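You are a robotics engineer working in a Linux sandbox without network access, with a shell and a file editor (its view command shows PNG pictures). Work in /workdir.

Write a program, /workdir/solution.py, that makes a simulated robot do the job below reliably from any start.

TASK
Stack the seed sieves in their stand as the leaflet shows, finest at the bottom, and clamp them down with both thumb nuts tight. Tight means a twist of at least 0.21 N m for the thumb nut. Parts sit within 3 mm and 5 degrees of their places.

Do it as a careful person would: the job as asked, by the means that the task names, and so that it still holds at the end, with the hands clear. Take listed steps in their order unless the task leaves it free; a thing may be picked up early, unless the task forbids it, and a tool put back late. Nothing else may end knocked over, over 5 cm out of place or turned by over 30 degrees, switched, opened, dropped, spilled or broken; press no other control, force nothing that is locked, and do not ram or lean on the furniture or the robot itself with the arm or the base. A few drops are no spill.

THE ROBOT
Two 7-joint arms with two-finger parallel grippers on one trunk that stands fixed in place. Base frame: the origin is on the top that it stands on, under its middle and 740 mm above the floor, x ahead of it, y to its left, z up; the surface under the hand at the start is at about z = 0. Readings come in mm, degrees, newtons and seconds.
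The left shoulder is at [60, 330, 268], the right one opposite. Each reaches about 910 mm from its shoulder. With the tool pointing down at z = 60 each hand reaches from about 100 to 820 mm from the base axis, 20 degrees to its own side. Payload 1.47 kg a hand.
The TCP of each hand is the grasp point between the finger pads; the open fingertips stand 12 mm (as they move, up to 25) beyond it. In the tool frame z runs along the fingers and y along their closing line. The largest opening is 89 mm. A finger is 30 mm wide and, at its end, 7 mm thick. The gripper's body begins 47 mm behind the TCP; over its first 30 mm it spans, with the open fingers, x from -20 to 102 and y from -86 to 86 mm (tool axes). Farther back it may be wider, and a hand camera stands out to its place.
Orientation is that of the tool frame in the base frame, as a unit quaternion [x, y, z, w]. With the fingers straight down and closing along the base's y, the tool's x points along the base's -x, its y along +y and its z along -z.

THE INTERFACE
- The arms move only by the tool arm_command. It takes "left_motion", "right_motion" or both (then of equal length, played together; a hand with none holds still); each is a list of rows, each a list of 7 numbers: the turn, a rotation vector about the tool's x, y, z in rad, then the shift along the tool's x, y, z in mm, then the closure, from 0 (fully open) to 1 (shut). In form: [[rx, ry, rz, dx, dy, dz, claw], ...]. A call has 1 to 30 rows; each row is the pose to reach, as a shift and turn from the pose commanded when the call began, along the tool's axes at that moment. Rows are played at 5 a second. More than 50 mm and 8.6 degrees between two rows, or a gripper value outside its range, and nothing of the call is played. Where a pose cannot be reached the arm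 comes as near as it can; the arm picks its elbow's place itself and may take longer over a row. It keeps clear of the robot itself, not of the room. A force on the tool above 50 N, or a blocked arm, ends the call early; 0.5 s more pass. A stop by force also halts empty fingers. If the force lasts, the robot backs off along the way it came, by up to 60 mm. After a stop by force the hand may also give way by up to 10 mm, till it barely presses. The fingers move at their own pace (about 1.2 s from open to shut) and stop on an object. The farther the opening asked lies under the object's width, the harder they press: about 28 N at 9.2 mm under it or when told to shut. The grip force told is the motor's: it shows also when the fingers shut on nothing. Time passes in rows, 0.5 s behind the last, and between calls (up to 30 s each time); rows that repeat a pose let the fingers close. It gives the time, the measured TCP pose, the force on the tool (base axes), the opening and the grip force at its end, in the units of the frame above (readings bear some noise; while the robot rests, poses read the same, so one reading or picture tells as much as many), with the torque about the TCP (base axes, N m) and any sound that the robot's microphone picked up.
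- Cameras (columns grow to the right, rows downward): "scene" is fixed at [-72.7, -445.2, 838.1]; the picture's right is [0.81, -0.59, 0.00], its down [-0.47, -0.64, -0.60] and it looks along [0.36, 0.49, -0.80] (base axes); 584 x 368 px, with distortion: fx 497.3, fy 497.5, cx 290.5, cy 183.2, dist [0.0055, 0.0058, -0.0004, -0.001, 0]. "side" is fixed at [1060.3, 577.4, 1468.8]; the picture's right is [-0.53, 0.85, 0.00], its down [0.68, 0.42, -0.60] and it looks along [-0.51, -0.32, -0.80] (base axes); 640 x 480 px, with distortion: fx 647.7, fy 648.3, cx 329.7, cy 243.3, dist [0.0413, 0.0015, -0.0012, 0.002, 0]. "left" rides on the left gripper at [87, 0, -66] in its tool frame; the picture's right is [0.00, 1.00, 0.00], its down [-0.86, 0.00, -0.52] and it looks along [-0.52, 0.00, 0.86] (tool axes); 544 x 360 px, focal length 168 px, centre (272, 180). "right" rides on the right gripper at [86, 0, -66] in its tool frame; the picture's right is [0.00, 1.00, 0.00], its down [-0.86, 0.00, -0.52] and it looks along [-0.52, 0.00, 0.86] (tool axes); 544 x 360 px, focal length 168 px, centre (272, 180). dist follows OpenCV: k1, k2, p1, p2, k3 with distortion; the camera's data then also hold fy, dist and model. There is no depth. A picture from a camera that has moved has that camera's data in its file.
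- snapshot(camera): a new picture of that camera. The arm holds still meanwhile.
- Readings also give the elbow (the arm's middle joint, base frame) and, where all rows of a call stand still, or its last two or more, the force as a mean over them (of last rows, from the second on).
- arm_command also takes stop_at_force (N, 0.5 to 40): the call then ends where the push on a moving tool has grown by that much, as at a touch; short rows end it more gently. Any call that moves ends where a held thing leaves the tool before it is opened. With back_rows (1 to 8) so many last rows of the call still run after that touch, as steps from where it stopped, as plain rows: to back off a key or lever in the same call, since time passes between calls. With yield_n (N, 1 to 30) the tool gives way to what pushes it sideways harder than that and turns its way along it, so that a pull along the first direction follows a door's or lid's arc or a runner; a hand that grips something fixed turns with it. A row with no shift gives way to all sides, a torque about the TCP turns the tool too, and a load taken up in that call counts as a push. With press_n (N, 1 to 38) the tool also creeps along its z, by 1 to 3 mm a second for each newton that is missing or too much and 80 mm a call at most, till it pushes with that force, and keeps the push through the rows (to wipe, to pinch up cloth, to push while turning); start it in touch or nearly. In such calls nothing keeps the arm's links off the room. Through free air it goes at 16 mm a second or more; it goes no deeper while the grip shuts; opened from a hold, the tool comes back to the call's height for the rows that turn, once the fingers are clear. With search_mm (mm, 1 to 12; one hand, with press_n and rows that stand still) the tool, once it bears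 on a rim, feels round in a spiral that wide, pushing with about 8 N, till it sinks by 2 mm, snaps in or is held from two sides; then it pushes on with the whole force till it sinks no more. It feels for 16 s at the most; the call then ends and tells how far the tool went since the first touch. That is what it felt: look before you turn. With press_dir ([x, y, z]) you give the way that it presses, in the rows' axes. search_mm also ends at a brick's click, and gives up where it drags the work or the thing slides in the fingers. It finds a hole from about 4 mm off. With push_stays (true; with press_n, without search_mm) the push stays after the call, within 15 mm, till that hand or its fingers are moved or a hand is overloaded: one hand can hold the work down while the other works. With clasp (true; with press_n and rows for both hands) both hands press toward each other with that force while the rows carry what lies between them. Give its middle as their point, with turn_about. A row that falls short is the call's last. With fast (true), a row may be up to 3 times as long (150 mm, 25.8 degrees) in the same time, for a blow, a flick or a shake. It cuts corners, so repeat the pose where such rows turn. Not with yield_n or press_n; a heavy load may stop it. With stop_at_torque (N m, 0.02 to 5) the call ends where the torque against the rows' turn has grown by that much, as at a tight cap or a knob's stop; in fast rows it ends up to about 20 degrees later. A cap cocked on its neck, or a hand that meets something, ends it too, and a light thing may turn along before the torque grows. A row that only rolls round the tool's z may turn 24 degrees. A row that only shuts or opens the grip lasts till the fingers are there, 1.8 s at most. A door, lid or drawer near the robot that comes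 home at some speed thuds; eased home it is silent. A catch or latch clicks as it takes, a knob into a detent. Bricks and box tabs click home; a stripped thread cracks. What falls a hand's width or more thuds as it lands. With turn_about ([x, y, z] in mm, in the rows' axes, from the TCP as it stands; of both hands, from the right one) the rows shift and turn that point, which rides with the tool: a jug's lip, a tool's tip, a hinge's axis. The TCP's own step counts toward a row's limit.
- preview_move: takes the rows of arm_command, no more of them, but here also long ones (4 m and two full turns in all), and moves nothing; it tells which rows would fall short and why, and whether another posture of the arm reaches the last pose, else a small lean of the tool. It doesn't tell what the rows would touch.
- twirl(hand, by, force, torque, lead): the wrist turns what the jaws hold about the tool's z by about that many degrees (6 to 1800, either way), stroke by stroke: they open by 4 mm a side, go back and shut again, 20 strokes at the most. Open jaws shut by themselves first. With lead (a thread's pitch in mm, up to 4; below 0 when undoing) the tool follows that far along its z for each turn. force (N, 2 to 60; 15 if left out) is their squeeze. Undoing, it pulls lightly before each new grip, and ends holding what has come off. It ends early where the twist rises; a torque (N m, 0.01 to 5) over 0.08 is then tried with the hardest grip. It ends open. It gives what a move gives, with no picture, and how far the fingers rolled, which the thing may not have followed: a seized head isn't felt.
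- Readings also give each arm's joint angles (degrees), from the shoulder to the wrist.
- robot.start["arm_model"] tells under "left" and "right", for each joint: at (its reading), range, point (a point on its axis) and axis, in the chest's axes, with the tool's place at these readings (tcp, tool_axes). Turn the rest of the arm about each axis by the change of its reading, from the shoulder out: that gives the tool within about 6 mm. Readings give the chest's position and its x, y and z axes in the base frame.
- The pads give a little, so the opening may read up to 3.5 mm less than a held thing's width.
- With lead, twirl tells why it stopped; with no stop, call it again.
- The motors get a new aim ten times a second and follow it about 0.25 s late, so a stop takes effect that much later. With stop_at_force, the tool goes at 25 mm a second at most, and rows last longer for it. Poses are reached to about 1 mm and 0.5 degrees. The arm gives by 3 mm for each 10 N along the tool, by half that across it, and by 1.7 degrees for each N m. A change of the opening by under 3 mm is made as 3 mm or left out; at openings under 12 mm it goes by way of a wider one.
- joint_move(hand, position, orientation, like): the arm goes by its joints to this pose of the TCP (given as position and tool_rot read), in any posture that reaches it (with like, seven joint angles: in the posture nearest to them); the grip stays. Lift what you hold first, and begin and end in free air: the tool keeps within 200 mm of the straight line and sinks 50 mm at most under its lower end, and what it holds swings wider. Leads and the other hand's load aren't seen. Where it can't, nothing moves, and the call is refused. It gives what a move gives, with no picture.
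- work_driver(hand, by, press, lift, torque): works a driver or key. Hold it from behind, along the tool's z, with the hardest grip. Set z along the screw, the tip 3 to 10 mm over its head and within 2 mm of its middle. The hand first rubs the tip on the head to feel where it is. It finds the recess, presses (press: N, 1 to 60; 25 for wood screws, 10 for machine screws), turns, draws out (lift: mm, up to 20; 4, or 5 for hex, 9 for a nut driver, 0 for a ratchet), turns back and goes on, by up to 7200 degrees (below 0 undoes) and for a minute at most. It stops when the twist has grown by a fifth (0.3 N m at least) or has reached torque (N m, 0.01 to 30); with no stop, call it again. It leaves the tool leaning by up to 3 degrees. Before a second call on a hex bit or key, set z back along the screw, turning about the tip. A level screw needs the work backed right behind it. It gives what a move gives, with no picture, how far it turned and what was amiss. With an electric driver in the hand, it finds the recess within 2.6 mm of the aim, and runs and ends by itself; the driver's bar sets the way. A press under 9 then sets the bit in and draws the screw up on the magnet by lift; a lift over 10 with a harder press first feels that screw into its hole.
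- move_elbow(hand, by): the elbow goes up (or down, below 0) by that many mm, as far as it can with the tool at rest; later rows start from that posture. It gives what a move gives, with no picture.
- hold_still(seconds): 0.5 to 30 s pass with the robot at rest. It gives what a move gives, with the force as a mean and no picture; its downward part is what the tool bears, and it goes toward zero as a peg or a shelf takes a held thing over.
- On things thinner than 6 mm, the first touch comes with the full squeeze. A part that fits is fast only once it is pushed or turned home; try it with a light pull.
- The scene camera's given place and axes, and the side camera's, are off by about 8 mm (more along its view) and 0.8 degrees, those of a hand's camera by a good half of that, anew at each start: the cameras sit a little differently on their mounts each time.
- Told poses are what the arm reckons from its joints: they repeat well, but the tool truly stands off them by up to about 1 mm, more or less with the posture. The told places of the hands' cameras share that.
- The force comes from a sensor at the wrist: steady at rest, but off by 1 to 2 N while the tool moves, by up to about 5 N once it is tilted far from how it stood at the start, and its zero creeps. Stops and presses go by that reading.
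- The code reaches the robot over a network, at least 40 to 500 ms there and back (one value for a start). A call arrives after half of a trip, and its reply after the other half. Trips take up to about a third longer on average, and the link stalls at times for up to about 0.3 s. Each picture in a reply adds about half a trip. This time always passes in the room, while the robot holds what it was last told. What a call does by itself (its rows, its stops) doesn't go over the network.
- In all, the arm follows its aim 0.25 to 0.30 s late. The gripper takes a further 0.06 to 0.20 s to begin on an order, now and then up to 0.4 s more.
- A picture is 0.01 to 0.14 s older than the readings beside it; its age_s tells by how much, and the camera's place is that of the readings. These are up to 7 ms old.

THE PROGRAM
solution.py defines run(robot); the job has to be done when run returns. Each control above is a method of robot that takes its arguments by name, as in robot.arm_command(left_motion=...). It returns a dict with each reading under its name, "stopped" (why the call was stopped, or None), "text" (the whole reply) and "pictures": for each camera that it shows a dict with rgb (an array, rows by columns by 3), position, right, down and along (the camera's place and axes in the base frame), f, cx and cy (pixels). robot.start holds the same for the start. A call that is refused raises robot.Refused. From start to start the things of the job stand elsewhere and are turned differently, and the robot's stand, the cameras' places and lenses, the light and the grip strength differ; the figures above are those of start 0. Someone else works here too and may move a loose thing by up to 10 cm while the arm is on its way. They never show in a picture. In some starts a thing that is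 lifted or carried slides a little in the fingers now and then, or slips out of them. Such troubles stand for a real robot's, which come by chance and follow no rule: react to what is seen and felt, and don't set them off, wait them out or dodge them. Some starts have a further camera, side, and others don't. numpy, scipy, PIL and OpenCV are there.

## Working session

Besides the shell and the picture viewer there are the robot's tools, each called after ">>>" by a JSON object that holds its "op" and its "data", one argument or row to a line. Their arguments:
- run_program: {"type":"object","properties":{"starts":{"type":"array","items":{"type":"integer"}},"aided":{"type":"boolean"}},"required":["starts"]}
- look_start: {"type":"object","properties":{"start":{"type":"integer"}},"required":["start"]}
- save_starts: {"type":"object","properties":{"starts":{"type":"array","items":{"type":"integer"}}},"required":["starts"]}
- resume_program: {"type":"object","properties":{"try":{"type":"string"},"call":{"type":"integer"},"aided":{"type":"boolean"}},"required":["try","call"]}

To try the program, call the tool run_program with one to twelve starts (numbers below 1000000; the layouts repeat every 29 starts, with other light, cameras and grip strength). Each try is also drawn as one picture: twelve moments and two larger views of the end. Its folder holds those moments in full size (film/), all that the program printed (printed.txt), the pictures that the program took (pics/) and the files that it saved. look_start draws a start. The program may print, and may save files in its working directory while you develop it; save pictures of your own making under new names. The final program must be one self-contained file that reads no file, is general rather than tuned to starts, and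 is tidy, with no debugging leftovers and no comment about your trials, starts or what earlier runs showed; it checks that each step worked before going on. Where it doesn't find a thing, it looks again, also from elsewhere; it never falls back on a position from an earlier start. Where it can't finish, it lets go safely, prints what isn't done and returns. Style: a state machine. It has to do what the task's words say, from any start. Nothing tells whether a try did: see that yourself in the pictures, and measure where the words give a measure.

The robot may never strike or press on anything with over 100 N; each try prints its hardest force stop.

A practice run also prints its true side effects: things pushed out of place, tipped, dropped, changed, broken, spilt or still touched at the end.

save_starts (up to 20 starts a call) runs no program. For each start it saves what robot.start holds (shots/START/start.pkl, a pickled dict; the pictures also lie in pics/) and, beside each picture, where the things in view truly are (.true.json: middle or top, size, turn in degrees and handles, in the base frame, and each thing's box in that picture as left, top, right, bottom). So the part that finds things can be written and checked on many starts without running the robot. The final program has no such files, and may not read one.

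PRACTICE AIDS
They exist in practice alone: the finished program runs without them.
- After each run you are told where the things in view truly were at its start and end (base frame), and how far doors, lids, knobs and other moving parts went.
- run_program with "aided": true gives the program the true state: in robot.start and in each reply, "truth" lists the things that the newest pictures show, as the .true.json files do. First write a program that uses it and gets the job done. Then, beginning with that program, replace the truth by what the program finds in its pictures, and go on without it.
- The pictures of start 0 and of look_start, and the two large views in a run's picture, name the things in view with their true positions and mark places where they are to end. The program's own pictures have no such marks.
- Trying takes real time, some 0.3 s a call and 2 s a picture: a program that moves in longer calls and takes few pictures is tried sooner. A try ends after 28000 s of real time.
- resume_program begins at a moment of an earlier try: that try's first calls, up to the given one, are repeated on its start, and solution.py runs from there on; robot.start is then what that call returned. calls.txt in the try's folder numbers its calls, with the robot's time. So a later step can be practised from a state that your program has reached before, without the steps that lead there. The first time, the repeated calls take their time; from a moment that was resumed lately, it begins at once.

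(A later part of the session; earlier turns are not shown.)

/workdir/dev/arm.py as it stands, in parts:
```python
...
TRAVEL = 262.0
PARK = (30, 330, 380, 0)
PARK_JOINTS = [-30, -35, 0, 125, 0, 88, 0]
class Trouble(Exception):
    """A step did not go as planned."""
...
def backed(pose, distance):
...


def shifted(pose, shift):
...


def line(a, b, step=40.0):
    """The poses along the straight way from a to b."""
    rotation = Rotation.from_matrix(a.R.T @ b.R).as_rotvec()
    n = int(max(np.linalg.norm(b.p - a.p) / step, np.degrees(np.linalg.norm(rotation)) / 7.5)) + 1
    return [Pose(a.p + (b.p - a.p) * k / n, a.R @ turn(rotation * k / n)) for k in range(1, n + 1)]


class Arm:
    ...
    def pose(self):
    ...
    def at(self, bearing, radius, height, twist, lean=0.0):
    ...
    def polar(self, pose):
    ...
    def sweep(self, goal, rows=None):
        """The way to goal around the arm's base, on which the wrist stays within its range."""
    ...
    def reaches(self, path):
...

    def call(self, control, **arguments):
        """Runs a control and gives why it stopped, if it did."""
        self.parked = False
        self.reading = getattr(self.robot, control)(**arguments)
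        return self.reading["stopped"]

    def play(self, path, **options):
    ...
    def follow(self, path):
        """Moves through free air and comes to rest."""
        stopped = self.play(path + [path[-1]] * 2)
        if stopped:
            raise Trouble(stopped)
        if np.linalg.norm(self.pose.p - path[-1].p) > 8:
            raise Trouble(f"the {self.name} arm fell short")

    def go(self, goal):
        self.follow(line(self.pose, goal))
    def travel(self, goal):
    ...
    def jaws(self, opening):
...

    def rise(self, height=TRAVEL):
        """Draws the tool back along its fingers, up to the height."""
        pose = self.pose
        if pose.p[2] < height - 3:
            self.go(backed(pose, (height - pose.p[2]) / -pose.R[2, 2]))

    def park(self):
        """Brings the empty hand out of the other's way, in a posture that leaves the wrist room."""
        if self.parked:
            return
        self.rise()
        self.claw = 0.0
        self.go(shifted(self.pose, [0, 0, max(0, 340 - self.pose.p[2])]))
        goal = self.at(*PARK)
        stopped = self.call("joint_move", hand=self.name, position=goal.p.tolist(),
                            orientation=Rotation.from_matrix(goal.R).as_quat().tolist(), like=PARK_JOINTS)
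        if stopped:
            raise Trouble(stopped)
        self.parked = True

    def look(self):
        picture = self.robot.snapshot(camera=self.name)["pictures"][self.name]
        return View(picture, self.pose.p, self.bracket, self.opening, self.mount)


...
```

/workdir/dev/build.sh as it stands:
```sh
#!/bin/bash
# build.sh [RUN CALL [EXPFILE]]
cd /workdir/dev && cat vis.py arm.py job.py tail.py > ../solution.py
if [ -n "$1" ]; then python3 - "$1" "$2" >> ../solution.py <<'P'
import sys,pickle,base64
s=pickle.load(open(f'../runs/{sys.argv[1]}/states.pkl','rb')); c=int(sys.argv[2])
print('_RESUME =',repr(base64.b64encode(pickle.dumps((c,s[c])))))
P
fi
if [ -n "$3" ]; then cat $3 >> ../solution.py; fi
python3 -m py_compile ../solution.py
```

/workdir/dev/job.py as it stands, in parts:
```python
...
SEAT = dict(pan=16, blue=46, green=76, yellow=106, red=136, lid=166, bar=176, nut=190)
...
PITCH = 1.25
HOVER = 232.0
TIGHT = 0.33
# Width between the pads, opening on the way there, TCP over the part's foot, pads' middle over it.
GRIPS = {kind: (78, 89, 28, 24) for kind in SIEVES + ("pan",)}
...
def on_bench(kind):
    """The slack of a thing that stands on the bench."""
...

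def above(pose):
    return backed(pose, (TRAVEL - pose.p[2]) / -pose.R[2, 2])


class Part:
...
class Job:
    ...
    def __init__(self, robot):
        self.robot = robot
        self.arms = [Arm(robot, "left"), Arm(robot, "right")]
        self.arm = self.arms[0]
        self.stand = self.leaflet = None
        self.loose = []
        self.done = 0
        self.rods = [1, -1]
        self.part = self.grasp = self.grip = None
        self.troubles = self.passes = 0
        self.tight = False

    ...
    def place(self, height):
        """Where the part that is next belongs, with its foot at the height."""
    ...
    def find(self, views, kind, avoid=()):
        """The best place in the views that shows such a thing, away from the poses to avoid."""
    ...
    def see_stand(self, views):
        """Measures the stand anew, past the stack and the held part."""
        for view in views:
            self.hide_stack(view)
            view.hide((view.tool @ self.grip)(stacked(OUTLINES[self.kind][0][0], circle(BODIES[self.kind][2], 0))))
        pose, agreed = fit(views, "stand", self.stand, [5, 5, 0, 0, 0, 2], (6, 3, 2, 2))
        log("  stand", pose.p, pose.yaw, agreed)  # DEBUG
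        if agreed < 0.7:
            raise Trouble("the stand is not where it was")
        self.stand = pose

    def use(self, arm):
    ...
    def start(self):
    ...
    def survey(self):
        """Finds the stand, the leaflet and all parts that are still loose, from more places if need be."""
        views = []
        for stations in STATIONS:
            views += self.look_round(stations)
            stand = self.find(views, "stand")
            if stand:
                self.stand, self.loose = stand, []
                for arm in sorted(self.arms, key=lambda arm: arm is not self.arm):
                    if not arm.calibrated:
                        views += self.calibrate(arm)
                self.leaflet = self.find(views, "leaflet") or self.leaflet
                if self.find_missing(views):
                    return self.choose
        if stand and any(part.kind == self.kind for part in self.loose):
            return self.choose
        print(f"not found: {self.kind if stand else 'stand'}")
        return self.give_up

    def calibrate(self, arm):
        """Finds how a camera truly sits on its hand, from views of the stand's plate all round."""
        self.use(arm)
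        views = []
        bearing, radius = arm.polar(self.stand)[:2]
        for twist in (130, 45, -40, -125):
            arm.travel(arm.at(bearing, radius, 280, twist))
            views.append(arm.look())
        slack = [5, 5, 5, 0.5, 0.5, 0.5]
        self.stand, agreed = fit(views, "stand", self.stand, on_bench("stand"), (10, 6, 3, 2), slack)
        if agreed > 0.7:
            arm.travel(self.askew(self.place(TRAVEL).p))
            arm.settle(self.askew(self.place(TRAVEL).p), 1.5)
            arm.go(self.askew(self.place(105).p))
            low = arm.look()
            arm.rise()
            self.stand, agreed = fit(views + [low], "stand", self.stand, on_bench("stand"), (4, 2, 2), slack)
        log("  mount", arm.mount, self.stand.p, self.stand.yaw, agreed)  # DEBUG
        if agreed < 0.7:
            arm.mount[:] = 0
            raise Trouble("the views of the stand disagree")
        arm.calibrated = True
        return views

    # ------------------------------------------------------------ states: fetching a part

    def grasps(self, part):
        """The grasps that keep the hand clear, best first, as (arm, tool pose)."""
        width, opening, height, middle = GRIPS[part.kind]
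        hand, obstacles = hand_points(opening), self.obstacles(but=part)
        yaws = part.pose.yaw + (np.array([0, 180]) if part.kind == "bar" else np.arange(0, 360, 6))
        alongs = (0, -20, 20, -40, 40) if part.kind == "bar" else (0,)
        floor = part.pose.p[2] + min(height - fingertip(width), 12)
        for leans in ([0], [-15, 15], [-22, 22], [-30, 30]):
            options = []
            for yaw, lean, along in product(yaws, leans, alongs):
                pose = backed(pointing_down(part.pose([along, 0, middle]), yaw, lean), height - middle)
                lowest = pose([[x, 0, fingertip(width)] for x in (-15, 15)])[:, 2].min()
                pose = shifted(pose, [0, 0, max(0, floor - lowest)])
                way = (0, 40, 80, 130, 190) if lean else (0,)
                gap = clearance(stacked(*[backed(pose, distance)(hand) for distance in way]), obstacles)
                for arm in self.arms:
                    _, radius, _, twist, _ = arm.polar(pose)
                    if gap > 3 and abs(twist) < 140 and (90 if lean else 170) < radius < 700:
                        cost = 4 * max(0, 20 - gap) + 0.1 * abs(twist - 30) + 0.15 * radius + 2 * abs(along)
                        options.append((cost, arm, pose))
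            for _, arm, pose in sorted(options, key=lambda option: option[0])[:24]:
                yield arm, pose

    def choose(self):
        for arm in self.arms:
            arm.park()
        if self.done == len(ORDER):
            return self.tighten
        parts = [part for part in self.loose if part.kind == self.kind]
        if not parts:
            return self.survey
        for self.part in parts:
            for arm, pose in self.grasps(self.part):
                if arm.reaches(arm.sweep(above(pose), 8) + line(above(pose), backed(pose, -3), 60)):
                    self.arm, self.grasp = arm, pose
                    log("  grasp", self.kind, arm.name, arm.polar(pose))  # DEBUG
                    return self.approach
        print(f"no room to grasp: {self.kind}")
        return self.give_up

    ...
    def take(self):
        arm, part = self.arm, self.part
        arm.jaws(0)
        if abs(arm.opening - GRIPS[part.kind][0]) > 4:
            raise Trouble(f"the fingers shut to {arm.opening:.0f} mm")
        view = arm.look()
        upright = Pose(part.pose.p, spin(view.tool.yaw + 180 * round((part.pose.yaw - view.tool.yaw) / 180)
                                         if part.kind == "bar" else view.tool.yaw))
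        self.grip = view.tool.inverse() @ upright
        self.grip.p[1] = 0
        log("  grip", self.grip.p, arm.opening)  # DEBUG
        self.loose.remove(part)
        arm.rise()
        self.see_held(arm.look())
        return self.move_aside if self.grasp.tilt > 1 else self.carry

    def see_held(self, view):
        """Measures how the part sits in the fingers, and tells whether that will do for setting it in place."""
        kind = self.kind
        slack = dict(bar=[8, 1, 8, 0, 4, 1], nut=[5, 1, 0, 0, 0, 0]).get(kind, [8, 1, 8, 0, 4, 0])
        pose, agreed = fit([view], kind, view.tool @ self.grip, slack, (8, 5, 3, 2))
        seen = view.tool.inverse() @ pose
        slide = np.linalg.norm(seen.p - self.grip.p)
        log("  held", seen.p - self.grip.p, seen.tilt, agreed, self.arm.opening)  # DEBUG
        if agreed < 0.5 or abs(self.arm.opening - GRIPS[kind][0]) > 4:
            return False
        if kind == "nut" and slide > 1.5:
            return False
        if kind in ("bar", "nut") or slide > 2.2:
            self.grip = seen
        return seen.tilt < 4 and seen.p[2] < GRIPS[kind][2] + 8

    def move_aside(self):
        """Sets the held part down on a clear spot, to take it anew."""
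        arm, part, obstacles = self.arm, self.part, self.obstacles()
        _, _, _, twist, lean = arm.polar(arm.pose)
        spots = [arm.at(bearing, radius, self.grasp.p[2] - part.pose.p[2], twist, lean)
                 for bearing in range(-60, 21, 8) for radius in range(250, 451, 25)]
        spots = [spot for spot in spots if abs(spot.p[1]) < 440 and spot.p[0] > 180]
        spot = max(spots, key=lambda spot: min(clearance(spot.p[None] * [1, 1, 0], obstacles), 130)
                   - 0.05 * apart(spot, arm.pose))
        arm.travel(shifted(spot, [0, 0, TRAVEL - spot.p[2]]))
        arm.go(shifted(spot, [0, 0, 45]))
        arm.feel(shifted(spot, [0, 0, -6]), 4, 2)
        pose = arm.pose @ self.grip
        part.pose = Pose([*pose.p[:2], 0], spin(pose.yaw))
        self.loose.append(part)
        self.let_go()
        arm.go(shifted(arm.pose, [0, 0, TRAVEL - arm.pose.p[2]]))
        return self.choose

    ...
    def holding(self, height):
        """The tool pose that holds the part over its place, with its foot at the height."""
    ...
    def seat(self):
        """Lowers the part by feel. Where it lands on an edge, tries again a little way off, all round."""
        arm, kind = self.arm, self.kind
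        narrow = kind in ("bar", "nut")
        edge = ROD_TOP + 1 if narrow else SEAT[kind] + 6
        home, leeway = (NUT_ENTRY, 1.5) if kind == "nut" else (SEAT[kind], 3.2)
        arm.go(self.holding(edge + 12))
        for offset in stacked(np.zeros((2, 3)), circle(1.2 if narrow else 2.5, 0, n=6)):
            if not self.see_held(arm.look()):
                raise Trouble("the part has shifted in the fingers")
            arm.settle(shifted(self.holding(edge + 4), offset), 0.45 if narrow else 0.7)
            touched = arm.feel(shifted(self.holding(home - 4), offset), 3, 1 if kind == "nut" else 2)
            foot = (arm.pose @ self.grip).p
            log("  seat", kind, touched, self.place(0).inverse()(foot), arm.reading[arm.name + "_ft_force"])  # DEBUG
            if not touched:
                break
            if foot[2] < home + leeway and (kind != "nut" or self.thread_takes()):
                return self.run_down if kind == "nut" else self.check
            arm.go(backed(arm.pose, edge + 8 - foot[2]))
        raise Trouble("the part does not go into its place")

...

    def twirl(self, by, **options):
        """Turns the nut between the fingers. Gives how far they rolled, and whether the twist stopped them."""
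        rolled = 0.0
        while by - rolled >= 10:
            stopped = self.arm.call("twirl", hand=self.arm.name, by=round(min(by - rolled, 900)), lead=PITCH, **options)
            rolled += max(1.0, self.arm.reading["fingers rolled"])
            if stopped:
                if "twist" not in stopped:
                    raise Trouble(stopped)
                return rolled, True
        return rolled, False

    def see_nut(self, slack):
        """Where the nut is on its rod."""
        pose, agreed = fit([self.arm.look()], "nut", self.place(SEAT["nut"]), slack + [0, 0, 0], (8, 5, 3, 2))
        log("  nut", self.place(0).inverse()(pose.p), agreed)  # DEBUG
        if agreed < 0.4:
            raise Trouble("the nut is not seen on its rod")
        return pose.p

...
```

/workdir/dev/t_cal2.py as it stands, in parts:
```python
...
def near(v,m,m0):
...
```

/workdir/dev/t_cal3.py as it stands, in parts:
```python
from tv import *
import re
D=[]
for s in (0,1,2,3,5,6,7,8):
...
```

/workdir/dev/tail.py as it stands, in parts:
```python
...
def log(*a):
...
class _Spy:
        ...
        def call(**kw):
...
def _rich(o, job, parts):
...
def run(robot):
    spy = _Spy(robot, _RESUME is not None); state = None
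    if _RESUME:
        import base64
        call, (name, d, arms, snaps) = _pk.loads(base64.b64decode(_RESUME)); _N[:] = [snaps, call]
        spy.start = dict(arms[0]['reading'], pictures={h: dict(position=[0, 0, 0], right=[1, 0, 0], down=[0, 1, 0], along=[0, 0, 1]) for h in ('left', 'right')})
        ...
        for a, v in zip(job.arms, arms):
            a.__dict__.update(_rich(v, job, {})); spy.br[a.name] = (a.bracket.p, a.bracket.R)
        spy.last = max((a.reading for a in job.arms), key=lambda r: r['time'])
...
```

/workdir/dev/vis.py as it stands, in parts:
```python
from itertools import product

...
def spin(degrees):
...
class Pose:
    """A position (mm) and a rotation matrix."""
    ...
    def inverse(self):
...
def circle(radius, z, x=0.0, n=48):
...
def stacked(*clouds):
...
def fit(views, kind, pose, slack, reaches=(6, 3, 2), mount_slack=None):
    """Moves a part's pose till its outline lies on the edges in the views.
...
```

View /tmp/m.png

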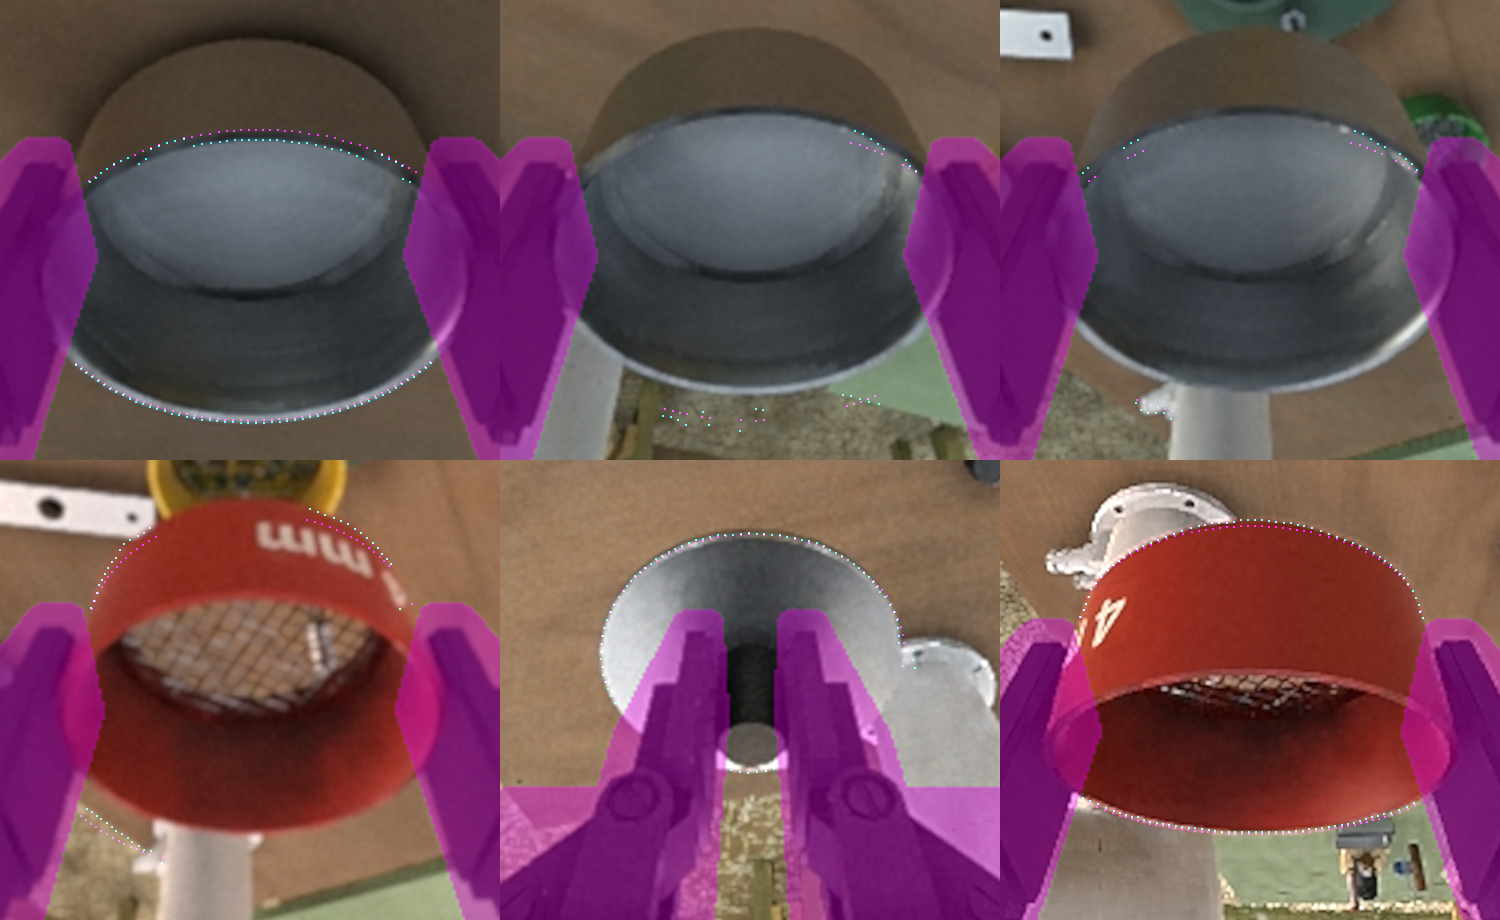

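```bash
cd /workdir/dev; python3 - <<'E'
s=open('tail.py').read()
s=s.replace("a.__dict__.update(_rich(v, job, {}));","a.__dict__.update(_rich(v, job, {})); a.mount = np.r_[a.mount, 0, 0][:8];")
s+='''def _tr(job, names, low=50):
    r = job.robot.r.snapshot(camera=job.arm.name)
    log('      T', ' | '.join(f"{t['name'][-5:]} {t['centre']} y{t['yaw']} t{t['tilt']} {t['foot_top_z']}" for t in r['truth'] if any(n in t['name'] for n in names) and t['centre'][2] > low))
def _F(job):
    arm = job.arm
    log('   at', arm.pose.p, arm.pose.yaw, arm.pose.tilt, arm.reading[arm.name + '_ft_force'], arm.reading[arm.name + '_torque'], arm.opening, arm.reading[arm.name + '_joint angles'])
'''
open('tail.py','w').write(s)
E
cat > exp1.py <<'E'
def _EXP(job):
    arm = job.arm; _F(job); _tr(job, ['nut', 'bar', 'stand'])
    for by in (900, 900, 360, 360):
        s = arm.call('twirl', hand=arm.name, by=by, lead=1.25); _F(job); _tr(job, ['nut', 'bar', 'stand'])
        if s: arm.look(); break
    for k in range(2):
        s = arm.call('twirl', hand=arm.name, by=300, lead=1.25, torque=0.33); _F(job); _tr(job, ['nut', 'bar', 'stand'])
E
./build.sh 022_start3 257 exp1.py; grep -E "twirl|  nut|== run" ../runs/022_start3/log.txt | cut -c1-120
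```

```text
 462.9 c257 == run_down nut
 526.9 c258    ! twirl fingers rolled: 900.0 | strokes: 7
 597.7 c259    ! twirl fingers rolled: 776.0 | strokes: 8 | stopped: it turns too hard, or the strokes slip, at about 0.
 751.8 c332 == run_down nut
 814.7 c333    ! twirl fingers rolled: 900.0 | strokes: 6
 880.8 c334    ! twirl fingers rolled: 900.0 | strokes: 6
 884.4 c337   nut [ -0.0   0.1 189.3] 0.96
```

>>> {"op": "resume_program", "data": {
  "try": "022_start3",
  "call": 257,
  "aided": true
}}

```text
start 3: the program ran to its end; ended at 627 s after 10 calls; force stops 0; side effects: none; picture: runs/023_start3/film.png
truly, at the start (base frame, mm): catch pan middle [220.0, -173.0, 18.0], turned -81.0 degrees; blue seed sieve middle [290.0, 356.0, 18.0], turned -2.0 degrees; green seed sieve middle [517.0, -107.0, 18.0], turned 88.0 degrees; yellow seed sieve middle [539.0, 47.0, 18.0], turned -118.0 degrees; red seed sieve middle [347.0, -154.0, 18.0], turned -15.0 degrees; sieve lid middle [207.0, 193.0, 18.0], turned 57.0 degrees; clamp bar middle [204.0, -17.0, 7.0], turned 102.0 degrees; thumb nut middle [443.0, -265.0, 12.0], turned 162.0 degrees; thumb nut middle [525.0, 213.0, 12.0], turned 62.0 degrees; sieve stand middle [370.0, 0.0, 100.0], turned -90.0 degrees; seed sieve leaflet middle [717.0, 27.0, 133.0], turned -92.0 degrees
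truly, at the end (base frame, mm): catch pan middle [370.0, 0.0, 34.0], turned -95.0 degrees; blue seed sieve middle [370.0, 0.0, 64.0], turned -36.0 degrees; green seed sieve middle [370.0, 0.0, 94.0], turned 92.0 degrees; yellow seed sieve middle [370.0, 0.0, 124.0], turned -117.0 degrees; red seed sieve middle [371.0, -1.0, 154.0], turned -12.0 degrees; sieve lid middle [371.0, -1.0, 183.0], turned 70.0 degrees; clamp bar middle [371.0, 0.0, 184.0], turned 90.0 degrees; thumb nut middle [370.0, -57.0, 202.0], turned -170.0 degrees; thumb nut middle [525.0, 213.0, 12.0], turned 62.0 degrees; sieve stand middle [370.0, 0.0, 100.0], turned -90.0 degrees; seed sieve leaflet middle [717.0, 27.0, 133.0], turned -92.0 degrees
END 7 625
```

```bash
cd /workdir; cut -c1-260 runs/023_start3/log.txt | sed 's/\.0,/,/g; s/\.0\]/]/g'
```

```text
   0.0 c257    at [369.8 -57.0 226.4] -58.41 0.16 [1.5, -5, 1] [-0.13, -0.2, -0.04] 32.00 [-10.3, -16.4, 47.9, 128.4, 13.5, 63.2, 88.7]
   0.0 c257       T p bar [371, 0, 183] y90.0 t1 [175, 191] | b nut [370, -57, 208] y61.0 t0 [196, 219] | stand [370, 0, 100] y-90.0 t0 [0, 200]
 527.8 c258    ! twirl fingers rolled: 900.0 | strokes: 7
 527.8 c258    at [369.1 -56.4 224] -58.98 0.41 [0.1, -0.1, 0.1] [0.02, 0, 0] 48.00 [-6.1, -15.1, 44.2, 128.8, 12.2, 62.4, 90.4]
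 527.8 c258       T p bar [371, 0, 183] y90.0 t1 [175, 191] | b nut [370, -57, 205] y-120.0 t0 [193, 216] | stand [370, 0, 100] y-90.0 t0 [0, 200]
 598.7 c259    ! twirl fingers rolled: 782.0 | strokes: 8 | stopped: it turns too hard, or the strokes slip, at about 0.57 N m
 598.7 c259    at [370.2 -57.0 221.4] -2.98 0.47 [0.1, -0.2, 0] [0.02, -0.01, -0.01] 48.40 [0.6, -13.4, 38.1, 129.2, 9.8, 61.5, 36.2]
 598.7 c259       T p bar [371, 0, 184] y90.0 t0 [177, 191] | b nut [370, -57, 202] y-169.0 t0 [191, 214] | stand [370, 0, 100] y-90.0 t0 [0, 200]
 598.7 c260    snap 80 truth [370, -57, 202] y-169.0 t0 
 612.6 c261    ! twirl fingers rolled: 1.0 | strokes: 2 | stopped: the twist at the wrist rose to the torque asked for
 612.6 c261    at [370.4 -56.9 221.4] -3.44 0.23 [-0.1, -0.1, 0.2] [0, -0.03, 0] 47.20 [0.9, -13.2, 38, 129, 9.4, 61.6, 37]
 612.6 c261       T p bar [371, 0, 184] y90.0 t0 [177, 191] | b nut [370, -57, 202] y-170.0 t0 [191, 214] | stand [370, 0, 100] y-90.0 t0 [0, 200]
 625.9 c262    ! twirl fingers rolled: 1.0 | strokes: 2 | stopped: the twist at the wrist rose to the torque asked for
 625.9 c262    at [370.4 -56.9 221.3] -4.47 0.11 [-0.1, -0.1, 0.1] [0.01, -0.03, -0.01] 47.20 [1.1, -13, 37.8, 128.9, 9.1, 61.7, 38.4]
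 625.9 c262       T p bar [371, 0, 184] y90.0 t0 [177, 191] | b nut [370, -57, 202] y-170.0 t0 [191, 214] | stand [370, 0, 100] y-90.0 t0 [0, 200]
```

```bash
cd /workdir/dev; python3 - <<'E'
s=open('job.py').read()
def rep(a,b):
    global s
    assert s.count(a)==1,(s.count(a),a)
    s=s.replace(a,b)
def cut(a,b,new):
    global s
    i=s.index(a); j=s.index(b,i); s=s[:i]+new+s[j:]
cut("    def calibrate(self, arm):","    # ------------------------------------------------------------ states: fetching",'''    def calibrate(self, arm):
        """Finds how a camera truly sits on its hand, from views of the stand all round."""
        self.use(arm)
        views = []
        bearing, radius = arm.polar(self.stand)[:2]
        for twist in (130, 45, -40, -125):
            arm.travel(arm.at(bearing, radius, 280, twist))
            views.append(arm.look())
        slack = [5, 5, 5, 0.5, 0.5, 0.5]
        stand = fit(views, "stand", self.stand, on_bench("stand"), (10, 6, 3, 2), slack + [0, 0])[0]
        stand, agreed = fit(views, "stand with rods", stand, on_bench("stand"), (7, 4, 3, 2, 2), slack + [0.2, 0.2])
        log("  mount", arm.mount, stand.p, stand.yaw, agreed)  # DEBUG
        if agreed < 0.75:
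            arm.mount[:] = 0
            raise Trouble("the views of the stand disagree")
        self.stand, arm.calibrated = stand, True
        return views

''')
rep('''self.leaflet = self.find(views, "leaflet") or self.leaflet''','''self.leaflet = self.leaflet or self.find(views, "leaflet")''')
rep('''        pose, agreed = fit(views, "stand", self.stand, [5, 5, 0, 0, 0, 2], (6, 3, 2, 2))
''','''        pose, agreed = fit(views, "stand", self.stand, [5, 5, 0, 0, 0, 2], (6, 3, 2))
        if self.kind != "nut":
            pose = fit(views, "stand with rods", pose, [5, 5, 0, 0, 0, 2], (3, 2, 2))[0]
''')
rep("        for leans in ([0], [-15, 15], [-22, 22], [-30, 30]):\n","        for leans, reach in (([0], 580), ([-15, 15], 580), ([-22, 22], 580), ([-30, 30], 580), ([0, 15, 30], 760)):\n")
rep("(90 if lean else 170) < radius < 700:","(90 if lean else 170) < radius < reach:")
rep('''                if arm.reaches(arm.sweep(above(pose), 8) + line(above(pose), backed(pose, -3), 60)):
''','''                if arm.can_fetch(pose) and not any(alike(pose, tried) for tried in self.tried):
                    self.tried.append(pose)
''')
rep('''def above(pose):
    return backed(pose, (TRAVEL - pose.p[2]) / -pose.R[2, 2])
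''','''def alike(a, b):
    return np.linalg.norm(a.p - b.p) < 8 and np.linalg.norm(a.R - b.R) < 0.2
''')
rep("        self.loose = []\n        self.done","        self.loose, self.tried = [], []\n        self.done")
rep("        self.loose.remove(part)\n        arm.rise()","        self.loose.remove(part)\n        self.tried = []\n        arm.rise()")
cut("    def see_held(self, view):","    def move_aside(self):",'''    def see_held(self, view):
        """Measures how the part sits in the fingers, and tells whether that will do for setting it in place."""
        kind, held = self.kind, view.tool @ self.grip
        slack = dict(bar=[8, 1, 8, 0, 4, 1], nut=[0.5, 0.5, 8, 0, 0, 0]).get(kind, [8, 1, 8, 0, 4, 0])
        pose, agreed = fit([view], kind, held, slack, (5, 3, 2))
        if agreed < 0.8:
            fits = [fit([view], kind, shifted(held, [0, 0, -drop]), slack, (6, 4, 3, 2)) for drop in range(0, 21, 4)]
            pose, agreed = max(fits, key=lambda result: result[1])
        seen = view.tool.inverse() @ pose
        log("  held", seen.p - self.grip.p, seen.tilt, agreed, self.arm.opening)  # DEBUG
        if agreed < 0.5 or abs(self.arm.opening - GRIPS[kind][0]) > 4:
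            return False
        if kind == "bar" or np.linalg.norm(seen.p - self.grip.p) > (1.2 if kind == "nut" else 2.2):
            self.grip = seen
        return seen.tilt < 4 and seen.p[2] < GRIPS[kind][2] + 14

''')
rep("arm.go(self.holding(edge + 12))","arm.go(self.holding(edge + 22))")
rep("stacked(np.zeros((2, 3)), circle(1.2 if narrow else 2.5, 0, n=6))","stacked(np.zeros((2, 3)), circle(1.3, 0, n=6), circle(2.6, 0, n=9))")
cut("    def twirl(self, by","    def see_nut(",'''    def twirl(self, by, **options):
        """Turns the nut between the fingers. Gives how far they rolled, and whether it came up tight."""
        rolled = 0.0
        while by - rolled >= 10:
            stopped = self.arm.call("twirl", hand=self.arm.name, by=round(min(by - rolled, 900)), lead=PITCH, **options)
            rolled += max(1.0, self.arm.reading["fingers rolled"])
            if stopped:
                slipped_at = re.search(r"at about ([\\d.]+) N m", stopped)
                if not slipped_at and "twist" not in stopped:
                    raise Trouble(stopped)
                return rolled, float(slipped_at[1]) >= LEAST_TWIST if slipped_at else "asked" in stopped
        return rolled, False

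''')
rep("TIGHT = 0.33\n","TIGHT, LEAST_TWIST = 0.33, 0.27\n")
open('job.py','w').write(s)

s=open('vis.py').read()
rep("from itertools","import re\nfrom itertools")
open('vis.py','w').write(s)
s=open('arm.py').read()
rep('''def line(a, b''','''def above(pose, height=TRAVEL):
    return backed(pose, (height - pose.p[2]) / -pose.R[2, 2])


def line(a, b''')
rep('''    def call(self, control''','''    def can_fetch(self, grasp):
        """Tells whether the arm gets to the grasp from above, with a little to spare."""
        bearing, radius, height, twist, lean = self.polar(grasp)
        spare = self.at(bearing, radius + (10 if radius > 400 else -10), height, twist, lean)
        return self.reaches(self.sweep(above(spare), 8) + line(above(spare), backed(spare, -3), 60))

    def call(self, control''')
rep('''            raise Trouble(stopped)
        return bool(stopped)
''','''            raise Trouble(stopped)
        if not stopped and np.linalg.norm(self.pose.p - goal.p) > 4:
            raise Trouble(f"the {self.name} arm fell short")
        return bool(stopped)
''')
cut("    def rise(self","    def look(self",'''    def rise(self, height=TRAVEL):
        """Draws the tool back along its fingers, up to the height."""
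        if self.pose.p[2] < height - 3:
            self.go(above(self.pose, height))

    def park(self):
        """Brings the empty hand out of the other's way, in a posture that leaves the wrist room."""
        if self.parked:
            return
        self.rise()
        self.claw = 0.0
        bearing, radius, height = self.polar(self.pose)[:3]
        self.go(Pose(self.at(bearing, np.clip(radius, 240, 480), max(height, 340), 0).p, self.pose.R))
        goal = self.at(*PARK)
        try:
            stopped = self.call("joint_move", hand=self.name, position=goal.p.tolist(),
                                orientation=Rotation.from_matrix(goal.R).as_quat().tolist(), like=PARK_JOINTS)
        except self.robot.Refused:
            stopped = self.play(self.sweep(goal))
        if stopped:
            raise Trouble(stopped)
        self.parked = True

''')
open('arm.py','w').write(s)
E
cat > exp_drop.py <<'E'
def _EXP(job):
    """Drops each part at a chance point of its usual way, and tells how it lies."""
    rng = np.random.default_rng(int(job.robot.start['left_position'][0] * 10))
    state = job.start
    while state and state.__name__ != 'choose': state = state()
    def truth(kind, near):
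        ts = [t for c in ('scene', job.arm.name) for t in job.robot.r.snapshot(camera=c)['truth'] if kind in t['name']]
        return min(ts, key=lambda t: np.linalg.norm(np.array(t['centre'][:2]) - near[:2])) if ts else None
    for turn_ in range(60):
        try:
            state = job.choose
            if job.done == 9: return
            while state.__name__ != 'carry':
                state = state()
                if state.__name__ in ('give_up', 'survey'): return
            arm = job.arm; n = job.__dict__.setdefault('n', {}); n[job.done] = n.get(job.done, 0) + 1
            if n[job.done] > (1 if job.kind != 'nut' else 4):
                while state.__name__ != 'choose': state = state()
                continue
            path = arm.sweep(job.holding(HOVER)); mode = rng.uniform(0.2, 1.3)
            if mode < 1:
                k = int(mode * len(path)); arm.play(path[:k]) if k else None; arm.claw = 0; arm.play(path[k:k + 3] + [path[min(k + 2, len(path) - 1)]] * 4)
            else:
                arm.follow(path); arm.jaws(89)
            job.grip = None; arm.call('hold_still', seconds=2)
            t = truth(job.kind, arm.pose.p)
            rel = job.stand.inverse()(t['centre']) if t else None
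            log('DROP', job.kind, mode, job.stand.inverse()(arm.pose.p)[:2], '->', rel, t and (t['tilt'], t['foot_top_z']))
            print(job.kind, f'{mode:.1f}', rel.round() if t else None, t and t['tilt'])
            if not t or t['tilt'] > 4: return
            if t['foot_top_z'][0] > 2:
                if job.kind == 'nut' or abs(t['foot_top_z'][0] - SEAT[job.kind]) > 2 or np.hypot(*rel[:2]) > 3: return
                job.done += 1; continue
            job.loose.append(Part(job.kind, Pose([*t['centre'][:2], 0], spin(t['yaw']))))
        except Trouble as e:
            print('T', e); return
_SAVE = False
E
./build.sh; cat exp_drop.py >> ../solution.py
```

```text
(no output)
```

>>> {"op": "run_program", "data": {
  "starts": [9,10,12,14,15,16],
  "aided": true
}}

```text
start 9: the program ran to its end; ended at 270 s after 149 calls; force stops 0; side effects: none; picture: runs/024_start9/film.png
truly, at the start (base frame, mm): catch pan middle [422.0, -267.0, 18.0], turned 17.0 degrees; blue seed sieve middle [305.0, 375.0, 18.0], turned -152.0 degrees; green seed sieve middle [387.0, -125.0, 18.0], turned -55.0 degrees; yellow seed sieve middle [460.0, 155.0, 18.0], turned -2.0 degrees; red seed sieve middle [238.0, -165.0, 18.0], turned -19.0 degrees; sieve lid middle [232.0, 215.0, 18.0], turned 64.0 degrees; clamp bar middle [212.0, 48.0, 7.0], turned -84.0 degrees; thumb nut middle [132.0, -197.0, 12.0], turned 135.0 degrees; thumb nut middle [400.0, 288.0, 12.0], turned 40.0 degrees; sieve stand middle [320.0, 50.0, 100.0], turned -90.0 degrees; seed sieve leaflet middle [644.0, -27.0, 133.0], turned -92.0 degrees
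truly, at the end (base frame, mm): catch pan middle [321.0, 50.0, 34.0], turned 142.0 degrees; blue seed sieve middle [320.0, 49.0, 64.0], turned -112.0 degrees; green seed sieve middle [453.0, -189.0, 39.0], turned 116.0 degrees; yellow seed sieve middle [460.0, 155.0, 18.0], turned -2.0 degrees; red seed sieve middle [238.0, -165.0, 18.0], turned -19.0 degrees; sieve lid middle [232.0, 215.0, 18.0], turned 64.0 degrees; clamp bar middle [212.0, 48.0, 7.0], turned -84.0 degrees; thumb nut middle [132.0, -197.0, 12.0], turned 135.0 degrees; thumb nut middle [433.0, 307.0, 12.0], turned 11.0 degrees; sieve stand middle [320.0, 50.0, 100.0], turned -90.0 degrees; seed sieve leaflet middle [644.0, -27.0, 133.0], turned -92.0 degrees
pan 0.6 [184. 108.  18.] 0
blue 0.4 [-323.  -76.   18.] 0
green 0.5 [238. 134.  39.] 90
END 2 268

start 10: the program ran to its end; ended at 206 s after 124 calls; force stops 0; side effects: none; picture: runs/024_start10/film.png
truly, at the start (base frame, mm): catch pan middle [470.0, -423.0, 18.0], turned -128.0 degrees; blue seed sieve middle [216.0, 193.0, 18.0], turned -15.0 degrees; green seed sieve middle [357.0, -258.0, 18.0], turned -8.0 degrees; yellow seed sieve middle [470.0, 110.0, 18.0], turned -71.0 degrees; red seed sieve middle [134.0, -141.0, 18.0], turned -90.0 degrees; sieve lid middle [137.0, 73.0, 18.0], turned -114.0 degrees; clamp bar middle [502.0, -178.0, 7.0], turned 90.0 degrees; thumb nut middle [232.0, -238.0, 12.0], turned -41.0 degrees; thumb nut middle [397.0, 276.0, 12.0], turned 15.0 degrees; sieve stand middle [370.0, -50.0, 100.0], turned -90.0 degrees; seed sieve leaflet middle [688.0, -103.0, 133.0], turned -98.0 degrees
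truly, at the end (base frame, mm): catch pan middle [371.0, -50.0, 34.0], turned -5.0 degrees; blue seed sieve middle [370.0, -49.0, 64.0], turned 3.0 degrees; green seed sieve middle [385.0, -172.0, 23.0], turned 11.0 degrees; yellow seed sieve middle [470.0, 110.0, 18.0], turned -71.0 degrees; red seed sieve middle [134.0, -141.0, 18.0], turned -90.0 degrees; sieve lid middle [137.0, 73.0, 18.0], turned -114.0 degrees; clamp bar middle [502.0, -178.0, 7.0], turned 90.0 degrees; thumb nut middle [232.0, -238.0, 12.0], turned -41.0 degrees; thumb nut middle [397.0, 276.0, 12.0], turned 15.0 degrees; sieve stand middle [370.0, -50.0, 100.0], turned -90.0 degrees; seed sieve leaflet middle [688.0, -103.0, 133.0], turned -98.0 degrees
pan 0.7 [127.  66.  18.] 0
blue 1.1 [-1. -0. 64.] 0
T stopped in row 5 (right hand): the held thing left the tool; the commanded pose is now the measured one
END 2 205

start 12: the program ran to its end; ended at 208 s after 113 calls; force stops 0; side effects: sieve blue is still touched; picture: runs/024_start12/film.png
truly, at the start (base frame, mm): catch pan middle [217.0, -324.0, 18.0], turned -119.0 degrees; blue seed sieve middle [346.0, 366.0, 18.0], turned -118.0 degrees; green seed sieve middle [305.0, -104.0, 18.0], turned -95.0 degrees; yellow seed sieve middle [460.0, 230.0, 18.0], turned 112.0 degrees; red seed sieve middle [112.0, 32.0, 18.0], turned 2.0 degrees; sieve lid middle [205.0, 218.0, 18.0], turned -22.0 degrees; clamp bar middle [238.0, 78.0, 7.0], turned -70.0 degrees; thumb nut middle [353.0, -201.0, 12.0], turned 175.0 degrees; thumb nut middle [551.0, 274.0, 12.0], turned -115.0 degrees; sieve stand middle [370.0, 50.0, 100.0], turned -90.0 degrees; seed sieve leaflet middle [694.0, 49.0, 133.0], turned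 -89.0 degrees
truly, at the end (base frame, mm): catch pan middle [371.0, 51.0, 34.0], turned -108.0 degrees; blue seed sieve middle [335.0, 350.0, 111.0], turned -35.0 degrees; green seed sieve middle [305.0, -104.0, 18.0], turned -95.0 degrees; yellow seed sieve middle [460.0, 230.0, 18.0], turned 112.0 degrees; red seed sieve middle [112.0, 32.0, 18.0], turned 2.0 degrees; sieve lid middle [205.0, 218.0, 18.0], turned -22.0 degrees; clamp bar middle [238.0, 78.0, 7.0], turned -70.0 degrees; thumb nut middle [353.0, -201.0, 12.0], turned 175.0 degrees; thumb nut middle [551.0, 274.0, 12.0], turned -115.0 degrees; sieve stand middle [370.0, 50.0, 100.0], turned -90.0 degrees
pan 1.2 [ 0.  1. 34.] 0
blue 0.9 [ 33. 184.  18.] 0
T the left arm fell short
END 1 208

start 14: the program ran to its end; ended at 95 s after 56 calls; force stops 0; side effects: none; picture: runs/024_start14/film.png
truly, at the start (base frame, mm): catch pan middle [400.0, -376.0, 18.0], turned 24.0 degrees; blue seed sieve middle [298.0, 296.0, 18.0], turned 173.0 degrees; green seed sieve middle [440.0, -254.0, 18.0], turned -72.0 degrees; yellow seed sieve middle [411.0, 115.0, 18.0], turned 85.0 degrees; red seed sieve middle [219.0, -244.0, 18.0], turned -111.0 degrees; sieve lid middle [191.0, 111.0, 18.0], turned -90.0 degrees; clamp bar middle [204.0, -80.0, 7.0], turned -174.0 degrees; thumb nut middle [264.0, -365.0, 12.0], turned -87.0 degrees; thumb nut middle [498.0, 252.0, 12.0], turned 67.0 degrees; seed sieve leaflet middle [649.0, -118.0, 133.0], turned -100.0 degrees; sieve stand middle [370.0, -100.0, 100.0], turned -90.0 degrees
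truly, at the end (base frame, mm): catch pan middle [372.0, -406.0, 18.0], turned -84.0 degrees; blue seed sieve middle [298.0, 296.0, 18.0], turned 173.0 degrees; green seed sieve middle [441.0, -247.0, 18.0], turned -70.0 degrees; yellow seed sieve middle [411.0, 115.0, 18.0], turned 85.0 degrees; red seed sieve middle [219.0, -244.0, 18.0], turned -111.0 degrees; sieve lid middle [191.0, 111.0, 18.0], turned -90.0 degrees; clamp bar middle [204.0, -80.0, 7.0], turned -174.0 degrees; thumb nut middle [264.0, -365.0, 12.0], turned -87.0 degrees; thumb nut middle [498.0, 252.0, 12.0], turned 67.0 degrees; sieve stand middle [370.0, -100.0, 100.0], turned -90.0 degrees; seed sieve leaflet middle [649.0, -118.0, 133.0], turned -100.0 degrees
pan 0.3 [306.  -0.  18.] 180
END 0 95

start 15: the program ran to its end; ended at 305 s after 189 calls; force stops 0; side effects: none; picture: runs/024_start15/film.png
truly, at the start (base frame, mm): catch pan middle [487.0, -316.0, 18.0], turned 1.0 degrees; blue seed sieve middle [336.0, 415.0, 18.0], turned 2.0 degrees; green seed sieve middle [511.0, -159.0, 18.0], turned -110.0 degrees; yellow seed sieve middle [467.0, 241.0, 18.0], turned 97.0 degrees; red seed sieve middle [155.0, -133.0, 18.0], turned -42.0 degrees; sieve lid middle [313.0, 198.0, 18.0], turned -82.0 degrees; clamp bar middle [154.0, -12.0, 7.0], turned 150.0 degrees; thumb nut middle [304.0, -193.0, 12.0], turned -52.0 degrees; thumb nut middle [310.0, 337.0, 12.0], turned 26.0 degrees; sieve stand middle [370.0, 0.0, 100.0], turned -90.0 degrees; seed sieve leaflet middle [715.0, 12.0, 133.0], turned -88.0 degrees
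truly, at the end (base frame, mm): catch pan middle [370.0, 0.0, 34.0], turned -64.0 degrees; blue seed sieve middle [370.0, 1.0, 64.0], turned -14.0 degrees; green seed sieve middle [503.0, -75.0, 18.0], turned -168.0 degrees; yellow seed sieve middle [467.0, 241.0, 18.0], turned 97.0 degrees; red seed sieve middle [155.0, -133.0, 18.0], turned -42.0 degrees; sieve lid middle [313.0, 198.0, 18.0], turned -82.0 degrees; clamp bar middle [154.0, -12.0, 7.0], turned 150.0 degrees; thumb nut middle [304.0, -193.0, 12.0], turned -52.0 degrees; thumb nut middle [310.0, 337.0, 12.0], turned 26.0 degrees; sieve stand middle [370.0, 0.0, 100.0], turned -90.0 degrees; seed sieve leaflet middle [715.0, 12.0, 133.0], turned -88.0 degrees
pan 0.9 [-64. 208.  18.] 0
blue 0.9 [ 53. 207.  18.] 0
green 0.8 [ 75. 133.  18.] 180
END 2 304

start 16: the program ran to its end; ended at 103 s after 50 calls; force stops 0; side effects: none; picture: runs/024_start16/film.png
truly, at the start (base frame, mm): catch pan middle [505.0, -27.0, 18.0], turned 9.0 degrees; blue seed sieve middle [299.0, 318.0, 18.0], turned -101.0 degrees; green seed sieve middle [507.0, -198.0, 18.0], turned -87.0 degrees; yellow seed sieve middle [383.0, 184.0, 18.0], turned -152.0 degrees; red seed sieve middle [375.0, -237.0, 18.0], turned 47.0 degrees; sieve lid middle [199.0, 133.0, 18.0], turned -87.0 degrees; clamp bar middle [146.0, -17.0, 7.0], turned -42.0 degrees; thumb nut middle [237.0, -181.0, 12.0], turned -68.0 degrees; thumb nut middle [503.0, 312.0, 12.0], turned 151.0 degrees; sieve stand middle [370.0, 0.0, 100.0], turned -90.0 degrees; seed sieve leaflet middle [702.0, 79.0, 133.0], turned -99.0 degrees
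truly, at the end (base frame, mm): catch pan middle [496.0, -23.0, 18.0], turned 4.0 degrees; blue seed sieve middle [299.0, 318.0, 18.0], turned -101.0 degrees; green seed sieve middle [507.0, -198.0, 18.0], turned -87.0 degrees; yellow seed sieve middle [383.0, 184.0, 18.0], turned -152.0 degrees; red seed sieve middle [375.0, -237.0, 18.0], turned 47.0 degrees; sieve lid middle [199.0, 133.0, 18.0], turned -87.0 degrees; clamp bar middle [146.0, -17.0, 7.0], turned -42.0 degrees; thumb nut middle [237.0, -181.0, 12.0], turned -68.0 degrees; thumb nut middle [503.0, 312.0, 12.0], turned 151.0 degrees; sieve stand middle [370.0, 0.0, 100.0], turned -90.0 degrees; seed sieve leaflet middle [702.0, 79.0, 133.0], turned -99.0 degrees
T stopped in row 5 (right hand): the held thing left the tool; the commanded pose is now the measured one
END 0 102
```

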